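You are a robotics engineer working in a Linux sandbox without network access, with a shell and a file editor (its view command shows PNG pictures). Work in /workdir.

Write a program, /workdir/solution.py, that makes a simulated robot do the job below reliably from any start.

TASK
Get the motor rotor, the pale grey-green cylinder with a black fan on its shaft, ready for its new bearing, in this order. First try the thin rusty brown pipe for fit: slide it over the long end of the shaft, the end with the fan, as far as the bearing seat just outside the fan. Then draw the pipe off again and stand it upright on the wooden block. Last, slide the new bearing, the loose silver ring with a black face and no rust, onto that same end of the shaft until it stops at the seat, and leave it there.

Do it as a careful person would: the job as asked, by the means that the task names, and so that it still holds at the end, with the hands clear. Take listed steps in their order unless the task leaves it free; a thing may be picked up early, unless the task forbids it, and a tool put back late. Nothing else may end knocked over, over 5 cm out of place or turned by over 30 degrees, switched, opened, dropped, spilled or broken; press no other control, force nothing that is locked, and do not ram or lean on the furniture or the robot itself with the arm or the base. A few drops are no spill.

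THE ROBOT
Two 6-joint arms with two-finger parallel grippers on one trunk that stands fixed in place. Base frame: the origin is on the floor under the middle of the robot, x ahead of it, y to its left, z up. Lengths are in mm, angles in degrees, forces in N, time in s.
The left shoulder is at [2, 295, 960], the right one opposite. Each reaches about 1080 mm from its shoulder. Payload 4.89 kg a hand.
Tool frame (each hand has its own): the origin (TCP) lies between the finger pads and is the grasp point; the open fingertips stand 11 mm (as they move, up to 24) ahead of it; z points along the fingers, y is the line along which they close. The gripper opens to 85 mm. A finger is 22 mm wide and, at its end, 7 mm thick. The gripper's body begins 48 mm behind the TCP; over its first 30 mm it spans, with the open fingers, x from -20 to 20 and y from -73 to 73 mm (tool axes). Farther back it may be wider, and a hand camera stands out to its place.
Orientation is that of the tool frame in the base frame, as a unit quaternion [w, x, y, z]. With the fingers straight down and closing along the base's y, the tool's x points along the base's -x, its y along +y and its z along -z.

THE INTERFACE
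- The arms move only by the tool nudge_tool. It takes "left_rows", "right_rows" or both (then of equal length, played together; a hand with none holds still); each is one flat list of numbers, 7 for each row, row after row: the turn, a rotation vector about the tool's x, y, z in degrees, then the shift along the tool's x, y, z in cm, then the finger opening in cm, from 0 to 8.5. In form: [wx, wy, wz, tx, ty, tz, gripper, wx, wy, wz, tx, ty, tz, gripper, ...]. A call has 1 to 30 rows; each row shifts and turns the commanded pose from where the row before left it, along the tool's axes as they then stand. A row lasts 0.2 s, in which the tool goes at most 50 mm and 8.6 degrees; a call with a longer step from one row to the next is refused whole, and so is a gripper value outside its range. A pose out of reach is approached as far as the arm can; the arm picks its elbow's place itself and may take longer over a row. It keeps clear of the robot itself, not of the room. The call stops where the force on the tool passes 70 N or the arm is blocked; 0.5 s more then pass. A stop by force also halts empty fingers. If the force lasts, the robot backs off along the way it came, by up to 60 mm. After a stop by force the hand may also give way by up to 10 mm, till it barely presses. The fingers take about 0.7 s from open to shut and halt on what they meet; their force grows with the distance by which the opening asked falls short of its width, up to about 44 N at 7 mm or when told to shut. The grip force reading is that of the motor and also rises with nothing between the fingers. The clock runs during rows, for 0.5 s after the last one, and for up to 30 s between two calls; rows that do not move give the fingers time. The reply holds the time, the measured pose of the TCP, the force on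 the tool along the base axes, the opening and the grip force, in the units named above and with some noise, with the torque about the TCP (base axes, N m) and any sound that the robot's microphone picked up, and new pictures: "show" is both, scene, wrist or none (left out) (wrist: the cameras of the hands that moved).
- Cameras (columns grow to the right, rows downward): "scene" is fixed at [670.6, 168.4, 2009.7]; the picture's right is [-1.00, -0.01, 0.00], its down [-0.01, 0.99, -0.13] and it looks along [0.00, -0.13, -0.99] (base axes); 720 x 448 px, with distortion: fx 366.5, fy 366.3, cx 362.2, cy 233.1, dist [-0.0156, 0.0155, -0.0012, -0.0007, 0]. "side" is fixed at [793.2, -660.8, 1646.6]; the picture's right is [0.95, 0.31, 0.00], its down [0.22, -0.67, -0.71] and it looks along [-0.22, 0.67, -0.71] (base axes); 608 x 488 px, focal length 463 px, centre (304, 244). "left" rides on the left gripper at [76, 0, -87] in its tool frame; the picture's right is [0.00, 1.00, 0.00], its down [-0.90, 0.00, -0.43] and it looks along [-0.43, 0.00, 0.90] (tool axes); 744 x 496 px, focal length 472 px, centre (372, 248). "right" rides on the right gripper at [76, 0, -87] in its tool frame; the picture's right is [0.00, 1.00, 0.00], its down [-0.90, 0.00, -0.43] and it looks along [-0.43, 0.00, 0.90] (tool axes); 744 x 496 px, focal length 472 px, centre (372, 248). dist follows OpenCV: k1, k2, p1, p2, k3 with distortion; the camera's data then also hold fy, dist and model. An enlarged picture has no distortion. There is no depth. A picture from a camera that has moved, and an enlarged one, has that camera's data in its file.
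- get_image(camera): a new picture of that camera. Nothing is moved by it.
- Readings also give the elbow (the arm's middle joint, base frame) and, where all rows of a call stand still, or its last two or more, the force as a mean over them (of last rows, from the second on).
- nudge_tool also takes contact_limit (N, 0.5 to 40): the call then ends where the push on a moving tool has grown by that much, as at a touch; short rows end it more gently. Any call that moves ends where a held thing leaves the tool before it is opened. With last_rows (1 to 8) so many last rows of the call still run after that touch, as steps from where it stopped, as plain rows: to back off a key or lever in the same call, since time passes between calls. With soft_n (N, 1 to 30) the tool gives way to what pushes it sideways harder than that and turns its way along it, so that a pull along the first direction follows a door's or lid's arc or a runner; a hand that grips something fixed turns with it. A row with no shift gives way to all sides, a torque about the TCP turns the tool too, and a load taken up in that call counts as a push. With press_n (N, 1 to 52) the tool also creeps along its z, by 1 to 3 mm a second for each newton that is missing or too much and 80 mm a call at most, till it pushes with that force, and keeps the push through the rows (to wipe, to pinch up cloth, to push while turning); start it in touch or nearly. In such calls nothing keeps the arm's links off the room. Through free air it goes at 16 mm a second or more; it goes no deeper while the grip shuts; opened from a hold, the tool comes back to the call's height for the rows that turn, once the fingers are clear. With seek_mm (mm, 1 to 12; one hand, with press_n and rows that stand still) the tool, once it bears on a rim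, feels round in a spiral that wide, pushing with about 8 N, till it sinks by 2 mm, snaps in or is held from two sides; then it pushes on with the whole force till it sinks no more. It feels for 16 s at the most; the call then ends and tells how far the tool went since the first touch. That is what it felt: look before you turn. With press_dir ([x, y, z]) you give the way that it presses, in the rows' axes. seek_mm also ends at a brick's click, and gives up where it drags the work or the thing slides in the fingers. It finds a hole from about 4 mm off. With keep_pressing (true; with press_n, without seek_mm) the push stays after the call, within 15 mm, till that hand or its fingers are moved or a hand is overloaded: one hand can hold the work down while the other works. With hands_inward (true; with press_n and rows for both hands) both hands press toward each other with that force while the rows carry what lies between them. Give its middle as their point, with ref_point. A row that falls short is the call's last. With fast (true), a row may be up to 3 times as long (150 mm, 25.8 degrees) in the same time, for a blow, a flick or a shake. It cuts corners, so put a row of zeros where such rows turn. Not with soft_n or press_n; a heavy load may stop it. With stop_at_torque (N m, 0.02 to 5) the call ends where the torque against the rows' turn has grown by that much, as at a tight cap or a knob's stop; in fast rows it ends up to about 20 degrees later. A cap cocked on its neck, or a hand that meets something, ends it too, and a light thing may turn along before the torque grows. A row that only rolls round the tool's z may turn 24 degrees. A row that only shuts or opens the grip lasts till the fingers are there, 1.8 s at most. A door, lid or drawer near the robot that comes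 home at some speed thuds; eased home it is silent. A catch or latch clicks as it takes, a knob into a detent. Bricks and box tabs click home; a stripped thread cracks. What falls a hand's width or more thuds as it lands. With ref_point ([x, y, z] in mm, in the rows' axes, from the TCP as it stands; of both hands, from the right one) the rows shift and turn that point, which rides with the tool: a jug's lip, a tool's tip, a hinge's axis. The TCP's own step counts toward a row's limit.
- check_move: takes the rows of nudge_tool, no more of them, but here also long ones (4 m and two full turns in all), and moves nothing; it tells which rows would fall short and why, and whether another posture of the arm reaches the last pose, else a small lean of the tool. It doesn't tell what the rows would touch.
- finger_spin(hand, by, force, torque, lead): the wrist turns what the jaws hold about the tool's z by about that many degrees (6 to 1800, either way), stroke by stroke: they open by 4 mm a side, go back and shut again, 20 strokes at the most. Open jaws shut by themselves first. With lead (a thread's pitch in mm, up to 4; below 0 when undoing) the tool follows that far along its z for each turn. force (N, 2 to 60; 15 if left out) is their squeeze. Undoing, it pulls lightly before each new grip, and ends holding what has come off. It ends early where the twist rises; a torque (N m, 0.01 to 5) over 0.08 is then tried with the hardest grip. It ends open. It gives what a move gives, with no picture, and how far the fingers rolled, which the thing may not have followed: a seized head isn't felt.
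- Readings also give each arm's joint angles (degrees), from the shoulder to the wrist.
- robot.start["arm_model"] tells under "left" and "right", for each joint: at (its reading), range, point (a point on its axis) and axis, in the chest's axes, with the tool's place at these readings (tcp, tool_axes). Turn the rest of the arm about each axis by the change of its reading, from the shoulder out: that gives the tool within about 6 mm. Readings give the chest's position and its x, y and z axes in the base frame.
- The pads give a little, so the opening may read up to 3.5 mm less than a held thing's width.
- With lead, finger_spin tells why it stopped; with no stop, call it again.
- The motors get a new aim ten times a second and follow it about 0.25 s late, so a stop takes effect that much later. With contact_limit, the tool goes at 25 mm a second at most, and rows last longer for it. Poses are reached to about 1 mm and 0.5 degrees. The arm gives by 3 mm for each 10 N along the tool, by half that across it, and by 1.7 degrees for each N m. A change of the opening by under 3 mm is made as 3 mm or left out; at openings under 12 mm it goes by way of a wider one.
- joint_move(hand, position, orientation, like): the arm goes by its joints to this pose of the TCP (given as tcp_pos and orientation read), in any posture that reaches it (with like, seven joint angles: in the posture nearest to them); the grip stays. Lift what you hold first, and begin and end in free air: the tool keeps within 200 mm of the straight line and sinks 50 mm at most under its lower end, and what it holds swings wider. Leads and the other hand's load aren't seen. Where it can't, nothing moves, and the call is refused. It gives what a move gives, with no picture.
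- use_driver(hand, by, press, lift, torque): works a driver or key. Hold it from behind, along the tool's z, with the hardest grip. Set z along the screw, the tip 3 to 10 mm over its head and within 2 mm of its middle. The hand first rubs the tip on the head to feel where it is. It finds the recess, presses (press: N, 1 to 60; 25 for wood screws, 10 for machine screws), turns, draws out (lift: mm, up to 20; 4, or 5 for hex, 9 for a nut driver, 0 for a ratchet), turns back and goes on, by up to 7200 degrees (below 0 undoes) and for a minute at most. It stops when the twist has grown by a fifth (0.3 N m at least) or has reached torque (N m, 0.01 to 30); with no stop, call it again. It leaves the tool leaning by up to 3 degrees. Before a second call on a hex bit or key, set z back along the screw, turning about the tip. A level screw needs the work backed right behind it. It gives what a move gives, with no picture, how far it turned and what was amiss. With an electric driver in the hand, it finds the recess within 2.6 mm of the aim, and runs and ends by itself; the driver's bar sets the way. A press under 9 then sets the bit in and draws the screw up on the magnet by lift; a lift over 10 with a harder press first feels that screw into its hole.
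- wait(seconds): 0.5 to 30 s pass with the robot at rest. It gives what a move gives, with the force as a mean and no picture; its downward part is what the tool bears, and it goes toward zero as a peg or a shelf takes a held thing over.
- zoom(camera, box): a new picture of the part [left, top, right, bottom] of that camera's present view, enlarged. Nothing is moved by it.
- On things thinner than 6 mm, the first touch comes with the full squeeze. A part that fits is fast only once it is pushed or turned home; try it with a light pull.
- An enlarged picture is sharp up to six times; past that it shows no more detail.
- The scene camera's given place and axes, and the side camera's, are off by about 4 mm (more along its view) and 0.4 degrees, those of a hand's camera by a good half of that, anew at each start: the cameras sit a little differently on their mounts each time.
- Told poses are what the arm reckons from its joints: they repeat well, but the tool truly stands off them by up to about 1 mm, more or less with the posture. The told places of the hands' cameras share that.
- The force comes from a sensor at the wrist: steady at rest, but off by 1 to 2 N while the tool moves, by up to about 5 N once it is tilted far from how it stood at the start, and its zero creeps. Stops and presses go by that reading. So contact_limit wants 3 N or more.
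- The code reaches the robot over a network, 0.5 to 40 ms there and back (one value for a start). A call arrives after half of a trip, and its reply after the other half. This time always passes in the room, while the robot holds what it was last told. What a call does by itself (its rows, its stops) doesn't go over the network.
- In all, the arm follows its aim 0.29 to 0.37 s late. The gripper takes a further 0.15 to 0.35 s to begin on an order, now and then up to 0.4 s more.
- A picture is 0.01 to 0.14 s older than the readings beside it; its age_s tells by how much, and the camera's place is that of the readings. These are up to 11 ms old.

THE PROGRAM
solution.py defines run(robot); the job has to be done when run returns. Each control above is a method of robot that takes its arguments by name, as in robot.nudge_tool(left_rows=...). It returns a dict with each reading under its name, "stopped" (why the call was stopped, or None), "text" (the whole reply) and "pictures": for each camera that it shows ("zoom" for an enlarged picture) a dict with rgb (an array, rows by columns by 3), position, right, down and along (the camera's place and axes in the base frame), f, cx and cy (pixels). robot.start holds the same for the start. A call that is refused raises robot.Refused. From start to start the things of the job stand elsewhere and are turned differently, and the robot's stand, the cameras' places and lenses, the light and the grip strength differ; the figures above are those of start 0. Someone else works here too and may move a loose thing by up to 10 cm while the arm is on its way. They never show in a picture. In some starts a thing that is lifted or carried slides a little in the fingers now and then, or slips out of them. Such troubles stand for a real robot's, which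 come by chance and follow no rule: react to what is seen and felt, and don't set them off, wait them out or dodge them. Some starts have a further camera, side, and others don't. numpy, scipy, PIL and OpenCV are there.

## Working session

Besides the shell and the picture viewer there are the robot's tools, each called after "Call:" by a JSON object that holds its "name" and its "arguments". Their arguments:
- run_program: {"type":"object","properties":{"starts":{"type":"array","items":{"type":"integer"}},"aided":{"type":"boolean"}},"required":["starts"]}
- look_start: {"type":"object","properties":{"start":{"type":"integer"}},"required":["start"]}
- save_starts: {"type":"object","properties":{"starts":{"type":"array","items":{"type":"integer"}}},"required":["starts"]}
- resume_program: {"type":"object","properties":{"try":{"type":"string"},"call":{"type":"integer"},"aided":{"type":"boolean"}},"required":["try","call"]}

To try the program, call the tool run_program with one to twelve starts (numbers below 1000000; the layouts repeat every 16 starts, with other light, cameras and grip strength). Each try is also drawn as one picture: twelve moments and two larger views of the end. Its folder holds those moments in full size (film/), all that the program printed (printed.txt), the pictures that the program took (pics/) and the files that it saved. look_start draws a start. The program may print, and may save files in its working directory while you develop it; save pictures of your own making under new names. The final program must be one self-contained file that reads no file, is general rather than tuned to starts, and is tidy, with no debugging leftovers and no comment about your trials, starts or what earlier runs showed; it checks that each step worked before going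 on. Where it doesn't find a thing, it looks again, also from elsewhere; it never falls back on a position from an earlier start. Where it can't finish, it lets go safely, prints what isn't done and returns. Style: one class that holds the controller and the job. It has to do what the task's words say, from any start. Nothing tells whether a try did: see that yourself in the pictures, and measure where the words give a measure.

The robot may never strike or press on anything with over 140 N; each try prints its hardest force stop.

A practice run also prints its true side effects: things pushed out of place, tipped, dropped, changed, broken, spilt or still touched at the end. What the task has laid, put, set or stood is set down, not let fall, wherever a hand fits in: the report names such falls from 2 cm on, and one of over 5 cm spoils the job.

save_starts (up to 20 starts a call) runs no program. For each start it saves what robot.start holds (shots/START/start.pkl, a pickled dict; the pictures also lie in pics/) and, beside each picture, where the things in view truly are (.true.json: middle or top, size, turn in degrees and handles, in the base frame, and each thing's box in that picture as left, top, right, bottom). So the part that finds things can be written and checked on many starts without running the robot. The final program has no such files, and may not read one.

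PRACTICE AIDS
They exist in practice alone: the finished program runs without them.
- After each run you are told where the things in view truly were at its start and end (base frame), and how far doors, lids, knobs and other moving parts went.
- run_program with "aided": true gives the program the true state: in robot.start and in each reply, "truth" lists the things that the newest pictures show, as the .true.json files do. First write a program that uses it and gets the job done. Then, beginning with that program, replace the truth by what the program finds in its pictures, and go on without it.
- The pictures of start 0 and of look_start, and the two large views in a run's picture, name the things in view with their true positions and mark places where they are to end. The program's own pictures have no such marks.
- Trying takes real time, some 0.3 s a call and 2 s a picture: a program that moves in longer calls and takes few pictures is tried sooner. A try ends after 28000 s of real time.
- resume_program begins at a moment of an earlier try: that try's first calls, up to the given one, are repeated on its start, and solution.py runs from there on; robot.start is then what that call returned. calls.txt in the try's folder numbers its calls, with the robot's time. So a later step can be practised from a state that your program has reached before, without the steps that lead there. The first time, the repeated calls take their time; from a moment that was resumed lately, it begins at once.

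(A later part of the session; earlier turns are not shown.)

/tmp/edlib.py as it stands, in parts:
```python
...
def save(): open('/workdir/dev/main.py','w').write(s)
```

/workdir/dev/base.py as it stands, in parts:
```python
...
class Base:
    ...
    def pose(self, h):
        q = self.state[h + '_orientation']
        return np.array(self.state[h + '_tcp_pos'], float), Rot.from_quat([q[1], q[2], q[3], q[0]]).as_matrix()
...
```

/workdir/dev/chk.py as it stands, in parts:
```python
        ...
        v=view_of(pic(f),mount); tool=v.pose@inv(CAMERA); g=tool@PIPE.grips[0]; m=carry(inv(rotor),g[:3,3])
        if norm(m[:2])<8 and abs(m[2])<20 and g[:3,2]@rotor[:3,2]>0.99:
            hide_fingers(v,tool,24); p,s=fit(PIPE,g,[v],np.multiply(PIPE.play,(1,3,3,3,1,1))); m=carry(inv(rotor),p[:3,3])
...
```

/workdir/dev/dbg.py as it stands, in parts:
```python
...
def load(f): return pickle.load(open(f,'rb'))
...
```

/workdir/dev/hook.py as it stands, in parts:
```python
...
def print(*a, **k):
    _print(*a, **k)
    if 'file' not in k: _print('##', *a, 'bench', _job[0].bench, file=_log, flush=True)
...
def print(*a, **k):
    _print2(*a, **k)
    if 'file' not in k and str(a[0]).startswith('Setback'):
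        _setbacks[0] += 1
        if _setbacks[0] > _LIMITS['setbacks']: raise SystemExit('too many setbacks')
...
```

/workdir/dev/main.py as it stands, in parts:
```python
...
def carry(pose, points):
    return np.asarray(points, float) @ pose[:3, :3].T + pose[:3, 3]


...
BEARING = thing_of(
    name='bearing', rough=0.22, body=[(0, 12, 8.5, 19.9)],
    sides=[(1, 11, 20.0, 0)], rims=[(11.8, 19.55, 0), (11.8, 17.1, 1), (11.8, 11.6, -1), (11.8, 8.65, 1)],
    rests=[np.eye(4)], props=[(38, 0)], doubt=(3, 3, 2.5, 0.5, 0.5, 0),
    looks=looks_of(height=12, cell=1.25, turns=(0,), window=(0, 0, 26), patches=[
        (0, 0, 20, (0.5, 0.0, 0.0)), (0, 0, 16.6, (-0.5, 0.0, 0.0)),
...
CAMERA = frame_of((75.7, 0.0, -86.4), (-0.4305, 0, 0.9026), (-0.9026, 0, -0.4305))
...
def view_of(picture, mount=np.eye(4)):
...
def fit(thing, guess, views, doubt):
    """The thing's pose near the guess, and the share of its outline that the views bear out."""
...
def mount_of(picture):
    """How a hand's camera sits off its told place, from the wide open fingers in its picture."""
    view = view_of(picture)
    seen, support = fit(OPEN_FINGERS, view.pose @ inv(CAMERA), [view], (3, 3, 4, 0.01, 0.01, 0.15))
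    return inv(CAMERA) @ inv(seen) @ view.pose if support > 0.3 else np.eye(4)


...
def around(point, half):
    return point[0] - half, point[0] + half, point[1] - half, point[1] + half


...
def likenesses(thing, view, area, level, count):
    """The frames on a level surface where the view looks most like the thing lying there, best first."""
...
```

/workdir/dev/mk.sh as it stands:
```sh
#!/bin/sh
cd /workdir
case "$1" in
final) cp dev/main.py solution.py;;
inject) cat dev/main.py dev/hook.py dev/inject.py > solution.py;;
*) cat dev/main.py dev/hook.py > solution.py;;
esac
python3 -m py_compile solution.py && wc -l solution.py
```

```bash
cd /workdir/dev; cp main.py main_v9.py; ./mk.sh final; awk 'length>120' main.py; python3 -m pyflakes main.py 2>&1 | head; diff main_v8.py main.py; OMP_NUM_THREADS=1 timeout 400 python3 kin.py 0 3 7 10 14
```

```text
1279 solution.py
python3.13: No module named pyflakes
902c902,903
<         if not self.close_on(part, self.confirm(part, [self.view()], part.doubt) @ inv(grip)):
---
>         view = self.view() if self.on_shaft(place) else without(self.view(), ROTOR, self.places['rotor'])
>         if not self.close_on(part, self.confirm(part, [view], part.doubt) @ inv(grip)):
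951,952c952,972
<     def rake_for(self, place, hands):
<         """A hand, its pose with a fingertip on top of the bearing, and a drag that frees the bearing, or None.
---
>     def presses_on(self, hand, point, lean):
>         """The tool poses with reach and room that have a corner of the shut fingers, leaning so far, at the point."""
>         self.opening[hand] = 0.0
>         tools = [touching(point, heading @ step_of(turn=(side * lean, pitch, 0)))
>                  for heading in rolled(DOWNWARD) for side in (-1, 1) for pitch in (-40, -20, 20, 40)]
>         return [tool for tool in tools
>                 if all(self.strain(hand, backed(tool, back)) < np.inf for back in (0, 30, 60, 90))]
> 
>     def pipe_stroke(self, place, hands):
>         """A hand, its pose with a fingertip on top of the pipe, and a stroke that rolls it toward the open, or None."""
>         across, balls = unit(np.cross(place[:3, 2], UP)), balls_of(PIPE, place)
>         stroke = max(16 * across, -16 * across, key=lambda shift: self.gap(balls + (*shift, 0), [])) - 4 * UP
>         for hand, station in product(hands, (67, 95, 40, 120, 15, 129, 6)):
>             tools = self.presses_on(hand, carry(place, (0, 0, station)) + 12 * UP, 45)
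>             tool = self.choose(hand, tools, lambda tool: [tool, pose_of(stroke) @ tool])
>             if tool is not None:
>                 return hand, tool, stroke
>         return None
> 
>     def bearing_stroke(self, place, hands):
>         """A hand, its pose with a fingertip in the bearing's bore, and a stroke that drags it free, or None.
954c974
<         A bearing on its edge is dragged along its axis, which tips it over.
---
>         A bearing on its edge is stroked along its axis, which tips it over.
960,961d979
<         tools = [touching(middle + (20 if on_edge else 6) * UP, heading @ step_of(turn=(lean, pitch, 0)))
<                  for heading in rolled(DOWNWARD) for lean in (-15, 15) for pitch in (-40, -20, 20, 40)]
963,966c981,982
<             self.opening[hand] = 0.0
<             free = [tool for tool in tools
<                     if all(self.strain(hand, backed(tool, back)) < np.inf for back in (0, 30, 60, 90))]
<             for drag in drags if free else ():
---
>             tools = self.presses_on(hand, middle + (20 if on_edge else 6) * UP, 15)
>             for drag in drags if tools else ():
969c985
<                     tool = self.choose(hand, free, lambda tool: line(tool, pose_of(drag) @ tool, 25.0))
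---
>                     tool = self.choose(hand, tools, lambda tool: line(tool, pose_of(drag) @ tool, 25.0))
971c987
<                         return hand, tool, drag
---
>                         return hand, tool, drag - 1.5 * UP
974,978c990,994
<     def rake_bearing(self, hands):
<         """Draw the bearing out with a corner of the shut fingers pressed into its bore; returns whether they fit."""
<         place = self.places.pop('bearing')
<         plan = self.rake_for(place, hands)
<         self.places['bearing'] = place
---
>     def rake(self, part, hands):
>         """Draw the part out with a corner of the shut fingers pressed on it; returns whether they fit."""
>         place = self.places.pop(part.name)
>         plan = self.pipe_stroke(place, hands) if part is PIPE else self.bearing_stroke(place, hands)
>         self.places[part.name] = place
981c997
<         hand, tool, drag = plan
---
>         hand, tool, stroke = plan
986,989c1002,1006
<             raise RuntimeError('the fingers did not get to the bearing')
<         self.feel(raised(tool, -8), 1.2)
<         self.feel(pose_of(drag - 1.5 * UP) @ self.tool(), 3.0, 14.0)
<         self.places['bearing'] = pose_of(drag) @ place
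---
>             raise RuntimeError(f'the fingers did not get to the {part.name}')
>         self.feel(raised(tool, -14), 1.2)
>         self.feel(pose_of(stroke) @ self.tool(), 2.0 if part is PIPE else 3.0, 14.0)
>         self.places[part.name] = pose_of(stroke * [1, 1, 0]) @ place
>         self.feel(raised(self.tool(), 6), 3.0, 14.0)
996c1013
<         for drags_left in (3, 2, 1, 0):
---
>         for drags_left in range(5, -1, -1):
1000c1017
<             if not drags_left or not (self.drag_pipe(hands) if part is PIPE else self.rake_bearing(hands)):
---
>             if not drags_left or not (part is PIPE and self.drag_pipe(hands) or self.rake(part, hands)):
0 ok t=145 pr n=110 high=43 top=93 from=[696.   1.] | bl n=56 high=0 top=45 from=[799. 443.] | br n=57 high=40 top=110 from=[715. -57.] []
3 ok t=145 pr n=110 high=43 top=93 from=[696.   0.] | bl n=48 high=0 top=45 from=[926. 313.] | br n=57 high=40 top=110 from=[715. -57.] []
7 ok t=139 pr n=108 high=41 top=93 from=[646.   0.] | bl n=38 high=0 top=45 from=[664. 268.] | br n=56 high=39 top=110 from=[665. -57.] []
10 ok t=142 pr n=110 high=43 top=93 from=[696.  50.] | bl n=42 high=0 top=45 from=[702. 365.] | br n=55 high=38 top=110 from=[715.  -7.] []
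14 ok t=146 pr n=110 high=43 top=93 from=[696.   1.] | bl n=56 high=0 top=45 from=[942. 399.] | br n=57 high=40 top=110 from=[715. -57.] []
```

Call:
{"name": "run_program", "arguments": {"starts": [300,301,302,303,304,305,306,307,308,309,310,311]}}

```text
start 300: the program ran to its end; ended at 367 s after 174 calls; force stops 0; side effects: none; picture: runs/029_start300/film.png
truly, at the start (base frame, mm): steel drift pipe middle [696.0, -117.0, 873.0], turned 0.0 degrees; front bearing seat top [840.0, -235.0, 922.0], turned -90.0 degrees; hardwood block top [740.0, -350.0, 898.0], turned -90.0 degrees; new bearing middle [830.0, 326.0, 866.0], turned -57.0 degrees; hardwood block middle [740.0, -350.0, 879.0], turned -90.0 degrees
truly, at the end (base frame, mm): steel drift pipe middle [732.0, -353.0, 965.0], turned -158.0 degrees; front bearing seat top [840.0, -235.0, 922.0], turned -90.0 degrees; hardwood block top [740.0, -350.0, 898.0], turned -90.0 degrees; new bearing middle [840.0, -242.0, 922.0], turned -57.0 degrees
truly, parts that move: upper puller jaw turns from -6 (shut) to 28 (open) degrees: 21 at the start, 21 to 21 on the way, 21 at the end; front puller jaw turns from -6 (shut) to 28 (open) degrees: -0.3 at the start, -0.3 to -0.3 on the way, -0.3 at the end; puller spindle slides from -60 (shut) to 2 (open) mm: 0 at the start, 0 to 0 on the way, 0 at the end; puller screw turns from -14400 (shut) to 480 (open) degrees: -0 at the start, -0 to -0 on the way, -0 at the end; new bearing inner race turns from 0 (shut) to 360 (open) degrees: 0 at the start, 0 to 1.4 on the way, 1.4 at the end; shaft seal box lid turns from 0 (shut) to 150 (open) degrees: -0 at the start, -0 to -0 on the way, -0 at the end; repair kit box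 lid turns from 0 (shut) to 150 (open) degrees: -0 at the start, -0 to -0 on the way, -0 at the end; bearing box lid turns from 0 (shut) to 150 (open) degrees: -0 at the start, -0 to -0 on the way, -0 at the end
Done: surveying the bench.
Setback: the pipe has left the fingers.
Done: trying the pipe on the shaft.
Done: standing the pipe on the block.
Setback: the bearing has left the fingers.
Done: sliding the bearing to its seat.
Done: seeing that the pipe still stands.

start 301: the program ran to its end; ended at 410 s after 184 calls; force stops 0; side effects: none; picture: runs/029_start301/film.png
truly, at the start (base frame, mm): steel drift pipe middle [696.0, -67.0, 873.0], turned 0.0 degrees; front bearing seat top [840.0, -185.0, 922.0], turned -90.0 degrees; hardwood block top [740.0, -300.0, 898.0], turned -90.0 degrees; new bearing middle [784.0, 430.0, 866.0], turned -27.0 degrees
truly, at the end (base frame, mm): steel drift pipe middle [731.0, -301.0, 965.0], turned 115.0 degrees; front bearing seat top [840.0, -185.0, 922.0], turned -90.0 degrees; hardwood block top [740.0, -300.0, 898.0], turned -90.0 degrees; new bearing middle [840.0, -191.0, 923.0], turned -170.0 degrees
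truly, parts that move: front puller jaw turns from -6 (shut) to 28 (open) degrees: -0.3 at the start, -0.3 to -0.3 on the way, -0.3 at the end; upper puller jaw turns from -6 (shut) to 28 (open) degrees: 21 at the start, 21 to 21 on the way, 21 at the end; puller spindle slides from -60 (shut) to 2 (open) mm: 0 at the start, 0 to 0 on the way, 0 at the end; ratchet lever turns from -25 (shut) to 25 (open) degrees: -25 at the start, -25 to -25 on the way, -25 at the end; new bearing inner race turns from 0 (shut) to 360 (open) degrees: 0 at the start, -0.1 to 0 on the way, -0.1 at the end; puller screw turns from -14400 (shut) to 480 (open) degrees: -0 at the start, -0 to -0 on the way, -0 at the end; repair kit box lid turns from 0 (shut) to 150 (open) degrees: -0 at the start, -0 to -0 on the way, -0 at the end; bearing box lid turns from 0 (shut) to 150 (open) degrees: -0 at the start, -0 to -0 on the way, -0 at the end
Done: surveying the bench.
Done: trying the pipe on the shaft.
Done: standing the pipe on the block.
Setback: the bearing has left the fingers.
Setback: the bearing has left the fingers.
Done: sliding the bearing to its seat.
Done: seeing that the pipe still stands.

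start 302: the program ran to its end; ended at 340 s after 156 calls; force stops 0; side effects: none; picture: runs/029_start302/film.png
truly, at the start (base frame, mm): steel drift pipe middle [696.0, -67.0, 873.0], turned 0.0 degrees; front bearing seat top [840.0, -185.0, 922.0], turned -90.0 degrees; hardwood block top [740.0, -300.0, 898.0], turned -90.0 degrees; new bearing middle [942.0, 399.0, 866.0], turned 159.0 degrees; hardwood block middle [740.0, -300.0, 879.0], turned -90.0 degrees
truly, at the end (base frame, mm): steel drift pipe middle [730.0, -301.0, 965.0], turned 116.0 degrees; front bearing seat top [840.0, -185.0, 922.0], turned -90.0 degrees; hardwood block top [740.0, -300.0, 898.0], turned -90.0 degrees; new bearing middle [840.0, -191.0, 923.0], turned 129.0 degrees
truly, parts that move: upper puller jaw turns from -6 (shut) to 28 (open) degrees: 21 at the start, 21 to 21 on the way, 21 at the end; front puller jaw turns from -6 (shut) to 28 (open) degrees: -0.3 at the start, -0.3 to -0.3 on the way, -0.3 at the end; puller spindle slides from -60 (shut) to 2 (open) mm: 0 at the start, 0 to 0 on the way, 0 at the end; puller screw turns from -14400 (shut) to 480 (open) degrees: -0 at the start, -0 to -0 on the way, -0 at the end; new bearing inner race turns from 0 (shut) to 360 (open) degrees: 0 at the start, 0 to 0.1 on the way, 0 at the end; shaft seal box lid turns from 0 (shut) to 150 (open) degrees: -0 at the start, -0 to -0 on the way, -0 at the end; repair kit box lid turns from 0 (shut) to 150 (open) degrees: -0 at the start, -0 to -0 on the way, -0 at the end; bearing box lid turns from 0 (shut) to 150 (open) degrees: -0 at the start, -0 to -0 on the way, -0 at the end
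Done: surveying the bench.
Done: trying the pipe on the shaft.
Done: standing the pipe on the block.
Setback: the fingers did not get round the bearing.
Done: sliding the bearing to its seat.
Done: seeing that the pipe still stands.

start 303: the program ran to its end; ended at 375 s after 169 calls; force stops 0; side effects: none; picture: runs/029_start303/film.png
truly, at the start (base frame, mm): steel drift pipe middle [696.0, -67.0, 873.0], turned 0.0 degrees; front bearing seat top [840.0, -185.0, 922.0], turned -90.0 degrees; hardwood block top [740.0, -300.0, 898.0], turned -90.0 degrees; new bearing middle [896.0, 281.0, 866.0], turned -46.0 degrees
truly, at the end (base frame, mm): steel drift pipe middle [731.0, -301.0, 965.0], turned 112.0 degrees; front bearing seat top [840.0, -185.0, 922.0], turned -90.0 degrees; hardwood block top [740.0, -300.0, 898.0], turned -90.0 degrees; new bearing middle [840.0, -191.0, 923.0], turned -159.0 degrees
truly, parts that move: upper puller jaw turns from -6 (shut) to 28 (open) degrees: 21 at the start, 21 to 21 on the way, 21 at the end; front puller jaw turns from -6 (shut) to 28 (open) degrees: -0.3 at the start, -0.3 to -0.3 on the way, -0.3 at the end; puller spindle slides from -60 (shut) to 2 (open) mm: 0 at the start, 0 to 0 on the way, 0 at the end; new bearing inner race turns from 0 (shut) to 360 (open) degrees: 0 at the start, 0 to 0.1 on the way, 0.1 at the end; puller screw turns from -14400 (shut) to 480 (open) degrees: -0 at the start, -0 to -0 on the way, -0 at the end; shaft seal box lid turns from 0 (shut) to 150 (open) degrees: -0 at the start, -0 to -0 on the way, -0 at the end; repair kit box lid turns from 0 (shut) to 150 (open) degrees: -0 at the start, -0 to -0 on the way, -0 at the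 end; bearing box lid turns from 0 (shut) to 150 (open) degrees: -0 at the start, -0 to -0 on the way, -0 at the end
Done: surveying the bench.
Done: trying the pipe on the shaft.
Done: standing the pipe on the block.
Setback: the fingers did not get round the bearing.
Done: sliding the bearing to its seat.
Done: seeing that the pipe still stands.

start 304: the program ran to its end; ended at 329 s after 171 calls; force stops 0; side effects: none; picture: runs/029_start304/film.png
truly, at the start (base frame, mm): steel drift pipe middle [696.0, -67.0, 873.0], turned 0.0 degrees; front bearing seat top [840.0, -185.0, 922.0], turned -90.0 degrees; hardwood block top [740.0, -300.0, 898.0], turned -90.0 degrees; new bearing middle [799.0, 443.0, 866.0], turned -59.0 degrees; hardwood block middle [740.0, -300.0, 879.0], turned -90.0 degrees
truly, at the end (base frame, mm): steel drift pipe middle [731.0, -300.0, 965.0], turned 114.0 degrees; front bearing seat top [840.0, -185.0, 922.0], turned -90.0 degrees; hardwood block top [740.0, -300.0, 898.0], turned -90.0 degrees; new bearing middle [840.0, -192.0, 923.0], turned -162.0 degrees
truly, parts that move: upper puller jaw turns from -6 (shut) to 28 (open) degrees: 21 at the start, 21 to 21 on the way, 21 at the end; front puller jaw turns from -6 (shut) to 28 (open) degrees: -0.3 at the start, -0.3 to -0.3 on the way, -0.3 at the end; puller screw turns from -14400 (shut) to 480 (open) degrees: -0 at the start, -0 to -0 on the way, -0 at the end; new bearing inner race turns from 0 (shut) to 360 (open) degrees: 0 at the start, 0 to 2.4 on the way, 2.4 at the end; repair kit box lid turns from 0 (shut) to 150 (open) degrees: -0 at the start, -0 to -0 on the way, -0 at the end; bearing box lid turns from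 0 (shut) to 150 (open) degrees: -0 at the start, -0 to -0 on the way, -0 at the end; puller spindle slides from -60 (shut) to 2 (open) mm: 0 at the start, 0 to 0 on the way, 0 at the end
Done: surveying the bench.
Done: trying the pipe on the shaft.
Done: standing the pipe on the block.
Setback: the bearing has left the fingers.
Done: sliding the bearing to its seat.
Done: seeing that the pipe still stands.

start 305: the program ran to its end; ended at 339 s after 157 calls; force stops 0; side effects: none; picture: runs/029_start305/film.png
truly, at the start (base frame, mm): steel drift pipe middle [646.0, -67.0, 873.0], turned 0.0 degrees; front bearing seat top [790.0, -185.0, 922.0], turned -90.0 degrees; hardwood block top [690.0, -300.0, 898.0], turned -90.0 degrees; new bearing middle [896.0, 423.0, 866.0], turned 111.0 degrees
truly, at the end (base frame, mm): steel drift pipe middle [681.0, -299.0, 965.0], turned 115.0 degrees; front bearing seat top [790.0, -185.0, 922.0], turned -90.0 degrees; hardwood block top [690.0, -300.0, 898.0], turned -90.0 degrees; new bearing middle [790.0, -191.0, 923.0], turned 8.0 degrees
truly, parts that move: upper puller jaw turns from -6 (shut) to 28 (open) degrees: 21 at the start, 21 to 21 on the way, 21 at the end; front puller jaw turns from -6 (shut) to 28 (open) degrees: -0.3 at the start, -0.3 to -0.3 on the way, -0.3 at the end; puller spindle slides from -60 (shut) to 2 (open) mm: 0 at the start, 0 to 0 on the way, 0 at the end; new bearing inner race turns from 0 (shut) to 360 (open) degrees: 0 at the start, 0 to 0.4 on the way, 0.4 at the end; repair kit box lid turns from 0 (shut) to 150 (open) degrees: -0 at the start, -0 to -0 on the way, -0 at the end; bearing box lid turns from 0 (shut) to 150 (open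) degrees: -0 at the start, -0 to -0 on the way, -0 at the end; shaft seal box lid turns from 0 (shut) to 150 (open) degrees: -0 at the start, -0 to -0 on the way, -0 at the end
Done: surveying the bench.
Done: trying the pipe on the shaft.
Done: standing the pipe on the block.
Setback: the fingers did not get round the bearing.
Done: sliding the bearing to its seat.
Done: seeing that the pipe still stands.

start 306: the program ran to its end; ended at 450 s after 207 calls; force stops 0; side effects: none; picture: runs/029_start306/film.png
truly, at the start (base frame, mm): steel drift pipe middle [646.0, -67.0, 873.0], turned 0.0 degrees; front bearing seat top [790.0, -185.0, 922.0], turned -90.0 degrees; hardwood block top [690.0, -300.0, 898.0], turned -90.0 degrees; new bearing middle [754.0, 488.0, 866.0], turned 88.0 degrees; hardwood block middle [690.0, -300.0, 879.0], turned -90.0 degrees; motor rotor middle [790.0, -95.0, 907.0], turned -90.0 degrees
truly, at the end (base frame, mm): steel drift pipe middle [682.0, -301.0, 965.0], turned 97.0 degrees; front bearing seat top [790.0, -185.0, 922.0], turned -90.0 degrees; hardwood block top [690.0, -300.0, 898.0], turned -90.0 degrees; new bearing middle [790.0, -191.0, 923.0], turned -4.0 degrees
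truly, parts that move: upper puller jaw turns from -6 (shut) to 28 (open) degrees: 21 at the start, 21 to 21 on the way, 21 at the end; front puller jaw turns from -6 (shut) to 28 (open) degrees: -0.3 at the start, -0.3 to -0.3 on the way, -0.3 at the end; puller spindle slides from -60 (shut) to 2 (open) mm: 0 at the start, 0 to 0 on the way, 0 at the end; puller screw turns from -14400 (shut) to 480 (open) degrees: -0 at the start, -0 to -0 on the way, -0 at the end; new bearing inner race turns from 0 (shut) to 360 (open) degrees: 0 at the start, -0.2 to 0.2 on the way, 0.2 at the end; shaft seal box lid turns from 0 (shut) to 150 (open) degrees: -0 at the start, -0 to -0 on the way, -0 at the end; repair kit box lid turns from 0 (shut) to 150 (open) degrees: -0 at the start, -0 to -0 on the way, -0 at the end; bearing box lid turns from 0 (shut) to 150 (open) degrees: -0 at the start, -0 to -0 on the way, -0 at the end
Done: surveying the bench.
Setback: the pipe has left the fingers.
Done: trying the pipe on the shaft.
Done: standing the pipe on the block.
Setback: the bearing has left the fingers.
Setback: the fingers did not get round the bearing.
Done: sliding the bearing to its seat.
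Done: seeing that the pipe still stands.

start 307: the program ran to its end; ended at 291 s after 134 calls; force stops 0; side effects: none; picture: runs/029_start307/film.png
truly, at the start (base frame, mm): steel drift pipe middle [696.0, -67.0, 873.0], turned 0.0 degrees; front bearing seat top [840.0, -185.0, 922.0], turned -90.0 degrees; hardwood block top [740.0, -300.0, 898.0], turned -90.0 degrees; new bearing middle [926.0, 313.0, 866.0], turned -89.0 degrees
truly, at the end (base frame, mm): steel drift pipe middle [730.0, -300.0, 965.0], turned 114.0 degrees; front bearing seat top [840.0, -185.0, 922.0], turned -90.0 degrees; hardwood block top [740.0, -300.0, 898.0], turned -90.0 degrees; new bearing middle [840.0, -191.0, 923.0], turned -176.0 degrees
truly, parts that move: upper puller jaw turns from -6 (shut) to 28 (open) degrees: 21 at the start, 21 to 21 on the way, 21 at the end; front puller jaw turns from -6 (shut) to 28 (open) degrees: -0.3 at the start, -0.3 to -0.3 on the way, -0.3 at the end; puller screw turns from -14400 (shut) to 480 (open) degrees: -0 at the start, -0 to -0 on the way, -0 at the end; puller spindle slides from -60 (shut) to 2 (open) mm: 0 at the start, 0 to 0 on the way, 0 at the end; new bearing inner race turns from 0 (shut) to 360 (open) degrees: 0 at the start, 0 to 0.6 on the way, 0.6 at the end; shaft seal box lid turns from 0 (shut) to 150 (open) degrees: -0 at the start, -0 to -0 on the way, -0 at the end; repair kit box lid turns from 0 (shut) to 150 (open) degrees: -0 at the start, -0 to -0 on the way, -0 at the end; bearing box lid turns from 0 (shut) to 150 (open) degrees: -0 at the start, -0 to -0 on the way, -0 at the end
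Done: surveying the bench.
Done: trying the pipe on the shaft.
Done: standing the pipe on the block.
Done: sliding the bearing to its seat.
Done: seeing that the pipe still stands.

start 308: the program ran to its end; ended at 298 s after 136 calls; force stops 0; side effects: none; picture: runs/029_start308/film.png
truly, at the start (base frame, mm): steel drift pipe middle [696.0, -117.0, 873.0], turned 0.0 degrees; front bearing seat top [840.0, -235.0, 922.0], turned -90.0 degrees; hardwood block top [740.0, -350.0, 898.0], turned -90.0 degrees; new bearing middle [671.0, 242.0, 866.0], turned 107.0 degrees; new bearing inner race middle [671.0, 242.0, 866.0], turned to 0.0 degrees (shut 0.0, open 360.0)
truly, at the end (base frame, mm): steel drift pipe middle [730.0, -350.0, 965.0], turned -37.0 degrees; front bearing seat top [840.0, -235.0, 922.0], turned -90.0 degrees; hardwood block top [740.0, -350.0, 898.0], turned -90.0 degrees; new bearing middle [840.0, -241.0, 923.0], turned 3.0 degrees
truly, parts that move: new bearing inner race turns from 0 (shut) to 360 (open) degrees: 0 at the start, -0.2 to 0.1 on the way, -0.2 at the end; upper puller jaw turns from -6 (shut) to 28 (open) degrees: 21 at the start, 21 to 21 on the way, 21 at the end; front puller jaw turns from -6 (shut) to 28 (open) degrees: -0.3 at the start, -0.3 to -0.3 on the way, -0.3 at the end; puller spindle slides from -60 (shut) to 2 (open) mm: 0 at the start, 0 to 0 on the way, 0 at the end; puller screw turns from -14400 (shut) to 480 (open) degrees: -0 at the start, -0 to -0 on the way, -0 at the end; rear puller jaw turns from -6 (shut) to 28 (open) degrees: -0 at the start, -0 to -0 on the way, -0 at the end
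Done: surveying the bench.
Done: trying the pipe on the shaft.
Done: standing the pipe on the block.
Setback: the bearing has left the fingers.
Done: sliding the bearing to its seat.
Done: seeing that the pipe still stands.

start 309: the program ran to its end; ended at 288 s after 134 calls; force stops 0; side effects: none; picture: runs/029_start309/film.png
truly, at the start (base frame, mm): steel drift pipe middle [746.0, -17.0, 873.0], turned 0.0 degrees; front bearing seat top [890.0, -135.0, 922.0], turned -90.0 degrees; hardwood block top [790.0, -250.0, 898.0], turned -90.0 degrees; new bearing middle [785.0, 459.0, 866.0], turned -164.0 degrees
truly, at the end (base frame, mm): steel drift pipe middle [781.0, -249.0, 965.0], turned -20.0 degrees; front bearing seat top [890.0, -135.0, 922.0], turned -90.0 degrees; hardwood block top [790.0, -250.0, 898.0], turned -90.0 degrees; new bearing middle [890.0, -141.0, 923.0], turned 176.0 degrees
truly, parts that move: upper puller jaw turns from -6 (shut) to 28 (open) degrees: 21 at the start, 21 to 21 on the way, 21 at the end; front puller jaw turns from -6 (shut) to 28 (open) degrees: -0.3 at the start, -0.3 to -0.3 on the way, -0.3 at the end; puller spindle slides from -60 (shut) to 2 (open) mm: 0 at the start, 0 to 0 on the way, 0 at the end; ratchet lever turns from -25 (shut) to 25 (open) degrees: -25 at the start, -25 to -25 on the way, -25 at the end; puller screw turns from -14400 (shut) to 480 (open) degrees: -0 at the start, -0 to -0 on the way, -0 at the end; new bearing inner race turns from 0 (shut) to 360 (open) degrees: 0 at the start, 0 to 2.9 on the way, 2.8 at the end
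Done: surveying the bench.
Done: trying the pipe on the shaft.
Done: standing the pipe on the block.
Done: sliding the bearing to its seat.
Done: seeing that the pipe still stands.

start 310: the program ran to its end; ended at 338 s after 157 calls; force stops 0; side effects: none; picture: runs/029_start310/film.png
truly, at the start (base frame, mm): steel drift pipe middle [696.0, -117.0, 873.0], turned 0.0 degrees; front bearing seat top [840.0, -235.0, 922.0], turned -90.0 degrees; hardwood block top [740.0, -350.0, 898.0], turned -90.0 degrees; new bearing middle [735.0, 225.0, 866.0], turned 4.0 degrees; hardwood block middle [740.0, -350.0, 879.0], turned -90.0 degrees; motor rotor middle [840.0, -145.0, 907.0], turned -90.0 degrees
truly, at the end (base frame, mm): steel drift pipe middle [730.0, -350.0, 965.0], turned -36.0 degrees; front bearing seat top [840.0, -235.0, 922.0], turned -90.0 degrees; hardwood block top [740.0, -350.0, 898.0], turned -90.0 degrees; new bearing middle [840.0, -241.0, 923.0], turned -2.0 degrees
truly, parts that move: upper puller jaw turns from -6 (shut) to 28 (open) degrees: 21 at the start, 21 to 21 on the way, 21 at the end; front puller jaw turns from -6 (shut) to 28 (open) degrees: -0.3 at the start, -0.3 to -0.3 on the way, -0.3 at the end; puller spindle slides from -60 (shut) to 2 (open) mm: 0 at the start, 0 to 0 on the way, 0 at the end; new bearing inner race turns from 0 (shut) to 360 (open) degrees: 0 at the start, -0.9 to 0.4 on the way, -0.7 at the end; puller screw turns from -14400 (shut) to 480 (open) degrees: -0 at the start, -0 to -0 on the way, -0 at the end
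Done: surveying the bench.
Done: trying the pipe on the shaft.
Done: standing the pipe on the block.
Setback: the fingers did not get round the bearing.
Done: sliding the bearing to its seat.
Done: seeing that the pipe still stands.

start 311: the program ran to its end; ended at 275 s after 134 calls; force stops 0; side effects: none; picture: runs/029_start311/film.png
truly, at the start (base frame, mm): steel drift pipe middle [646.0, -67.0, 873.0], turned 0.0 degrees; front bearing seat top [790.0, -185.0, 922.0], turned -90.0 degrees; hardwood block top [690.0, -300.0, 898.0], turned -90.0 degrees; new bearing middle [664.0, 268.0, 866.0], turned 21.0 degrees; hardwood block middle [690.0, -300.0, 879.0], turned -90.0 degrees; motor rotor middle [790.0, -95.0, 907.0], turned -90.0 degrees
truly, at the end (base frame, mm): steel drift pipe middle [681.0, -301.0, 965.0], turned 114.0 degrees; front bearing seat top [790.0, -185.0, 922.0], turned -90.0 degrees; hardwood block top [690.0, -300.0, 898.0], turned -90.0 degrees; new bearing middle [790.0, -191.0, 923.0], turned 0.0 degrees
truly, parts that move: upper puller jaw turns from -6 (shut) to 28 (open) degrees: 21 at the start, 21 to 21 on the way, 21 at the end; front puller jaw turns from -6 (shut) to 28 (open) degrees: -0.3 at the start, -0.3 to -0.3 on the way, -0.3 at the end; puller spindle slides from -60 (shut) to 2 (open) mm: 0 at the start, 0 to 0 on the way, 0 at the end; new bearing inner race turns from 0 (shut) to 360 (open) degrees: 0 at the start, -0.1 to 1.5 on the way, 1.4 at the end; puller screw turns from -14400 (shut) to 480 (open) degrees: -0 at the start, -0 to -0 on the way, -0 at the end; rear puller jaw turns from -6 (shut) to 28 (open) degrees: -0 at the start, -0 to -0 on the way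, -0 at the end
Done: surveying the bench.
Done: trying the pipe on the shaft.
Done: standing the pipe on the block.
Done: sliding the bearing to its seat.
Done: seeing that the pipe still stands.
```

```bash
cd /workdir; export OMP_NUM_THREADS=1; sed -i 's/norm(m\[:2\])<8 and/norm(m[:2])<12 and/' dev/chk.py; python3 dev/chk.py 029; for n in 302 303 305 310; do echo $n $(ls runs/029_start$n/pics | grep png | sed 's/.png//' | awk -F_ '$1>80' | tr '\n' ' '); done
```

```text
300 mouth-seat [  1.2  -1.  -11.2] support 0.75
301 mouth-seat [  0.3   1.  -10.5] support 0.80
302 mouth-seat [ -1.   -0.4 -11.3] support 0.77
303 mouth-seat [  0.8   0.2 -10.7] support 0.76
304 mouth-seat [ -1.4  -0.  -10.8] support 0.74
305 mouth-seat [ 0.   0.2 -9.5] support 0.76
306 mouth-seat [  0.8  -0.7 -10.3] support 0.74
307 mouth-seat [ -0.3   0.2 -10.6] support 0.81
308 mouth-seat [  0.6  -0.7 -10.4] support 0.74
309 mouth-seat [ -0.4   0.3 -10.2] support 0.84
310 mouth-seat [  0.1  -1.  -11.4] support 0.86
311 mouth-seat [ 0.7 -1.3 -8.9] support 0.78
302 083_right 084_zoom 089_left 090_zoom 094_left 103_left 104_scene 109_left 121_right 132_right 133_zoom 137_right 138_zoom 142_right 143_zoom 146_right 155_right 161_right 162_zoom 180_right 183_right 184_zoom 187_right 188_zoom
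303 082_right 091_right 095_right 096_zoom 101_left 102_zoom 106_left 119_right 120_zoom 126_left 127_zoom 130_left 131_zoom 135_left 144_left 145_scene 149_left 162_right 171_right 177_right 178_zoom 196_right 199_right 200_zoom 203_right 204_zoom
305 083_right 084_zoom 089_left 090_zoom 094_left 103_left 104_scene 109_left 121_right 132_right 133_zoom 137_right 138_zoom 142_right 143_zoom 146_right 155_right 162_right 163_zoom 181_right 184_right 185_zoom 189_right 190_zoom
310 081_right 082_zoom 088_left 089_zoom 093_left 106_right 107_zoom 113_left 114_zoom 117_left 118_zoom 122_left 131_left 132_scene 137_left 148_right 157_right 163_right 164_zoom 182_right 185_right 186_zoom 190_right 191_zoom
```

View /tmp/m.png

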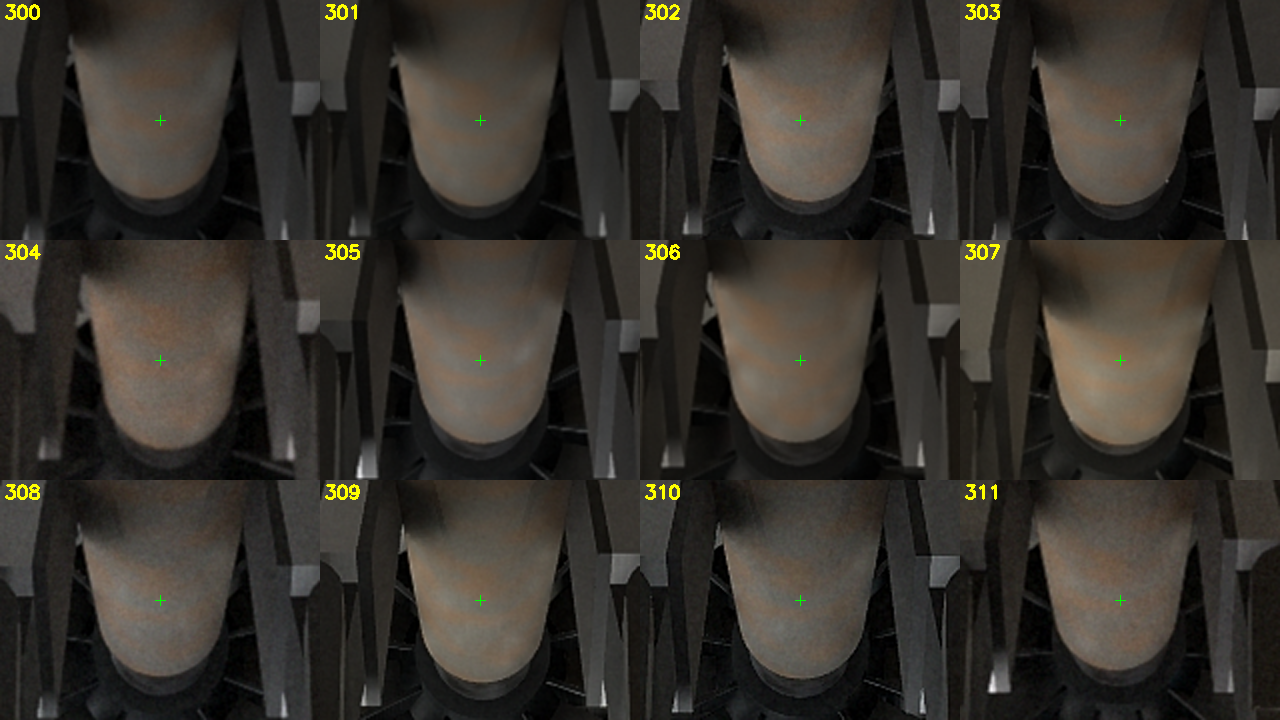

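```bash
cd /workdir; export OMP_NUM_THREADS=1; cat > dev/t40.py <<'E'
import sys,glob,json; sys.path.insert(0,'/workdir/dev')
from main import *
from PIL import Image
np.set_printoptions(precision=1,suppress=True)
def pic(f):
    d=json.load(open(f[:-4]+'.json')); d['rgb']=np.array(Image.open(f).convert('RGB')); return d
rows=[]
for n,a,b in ((302,'121_right','137_right'),(303,'106_left','126_left'),(305,'121_right','137_right'),(310,'093_left','113_left')):
    run=f'/workdir/runs/029_start{n}/pics/'; row=[]
    for name in (a,b):
        hand=name.split('_')[1]; v=view_of(pic(run+name+'.png'),mount_of(pic(run+f'000_{hand}.png'))); tool=v.pose@inv(CAMERA)
        c=carry(v.pose,(0,0,1))-v.pose[:3,3]; c=v.pose[:3,3]+c*(860-v.pose[2,3])/c[2]
        fits=[fit(BEARING,f,[v],BEARING.doubt) for f in likenesses(BEARING,v,around(c,200),860,3)]
        p,s=max(fits,key=lambda r:r[1]) if fits else (np.eye(4),0); print(n,name,p[:3,3],'%.2f'%s)
        im=cv2.resize(v.rgb.astype(np.uint8),None,fx=.5,fy=.5,interpolation=cv2.INTER_AREA); cv2.putText(im,f'{n} {name}',(4,16),0,.5,(255,255,0),1); row.append(im)
    rows.append(np.hstack(row))
Image.fromarray(np.vstack([np.hstack(rows[:2]),np.hstack(rows[2:])])).save('/tmp/a.png')
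E
python3 dev/t40.py
```

```text
302 121_right [711.4 -58.  859.2] 0.85
302 137_right [ 692.9 -152.5  859.5] 0.93
303 106_left [896.6 280.9 860.3] 0.85
303 126_left [832.3 321.1 860.6] 0.87
305 121_right [664.  -61.9 859.1] 0.85
305 137_right [709.4  12.2 859.9] 0.87
310 093_left [735.  224.8 859.9] 0.85
310 113_left [687.7 311.3 859.7] 0.91
```

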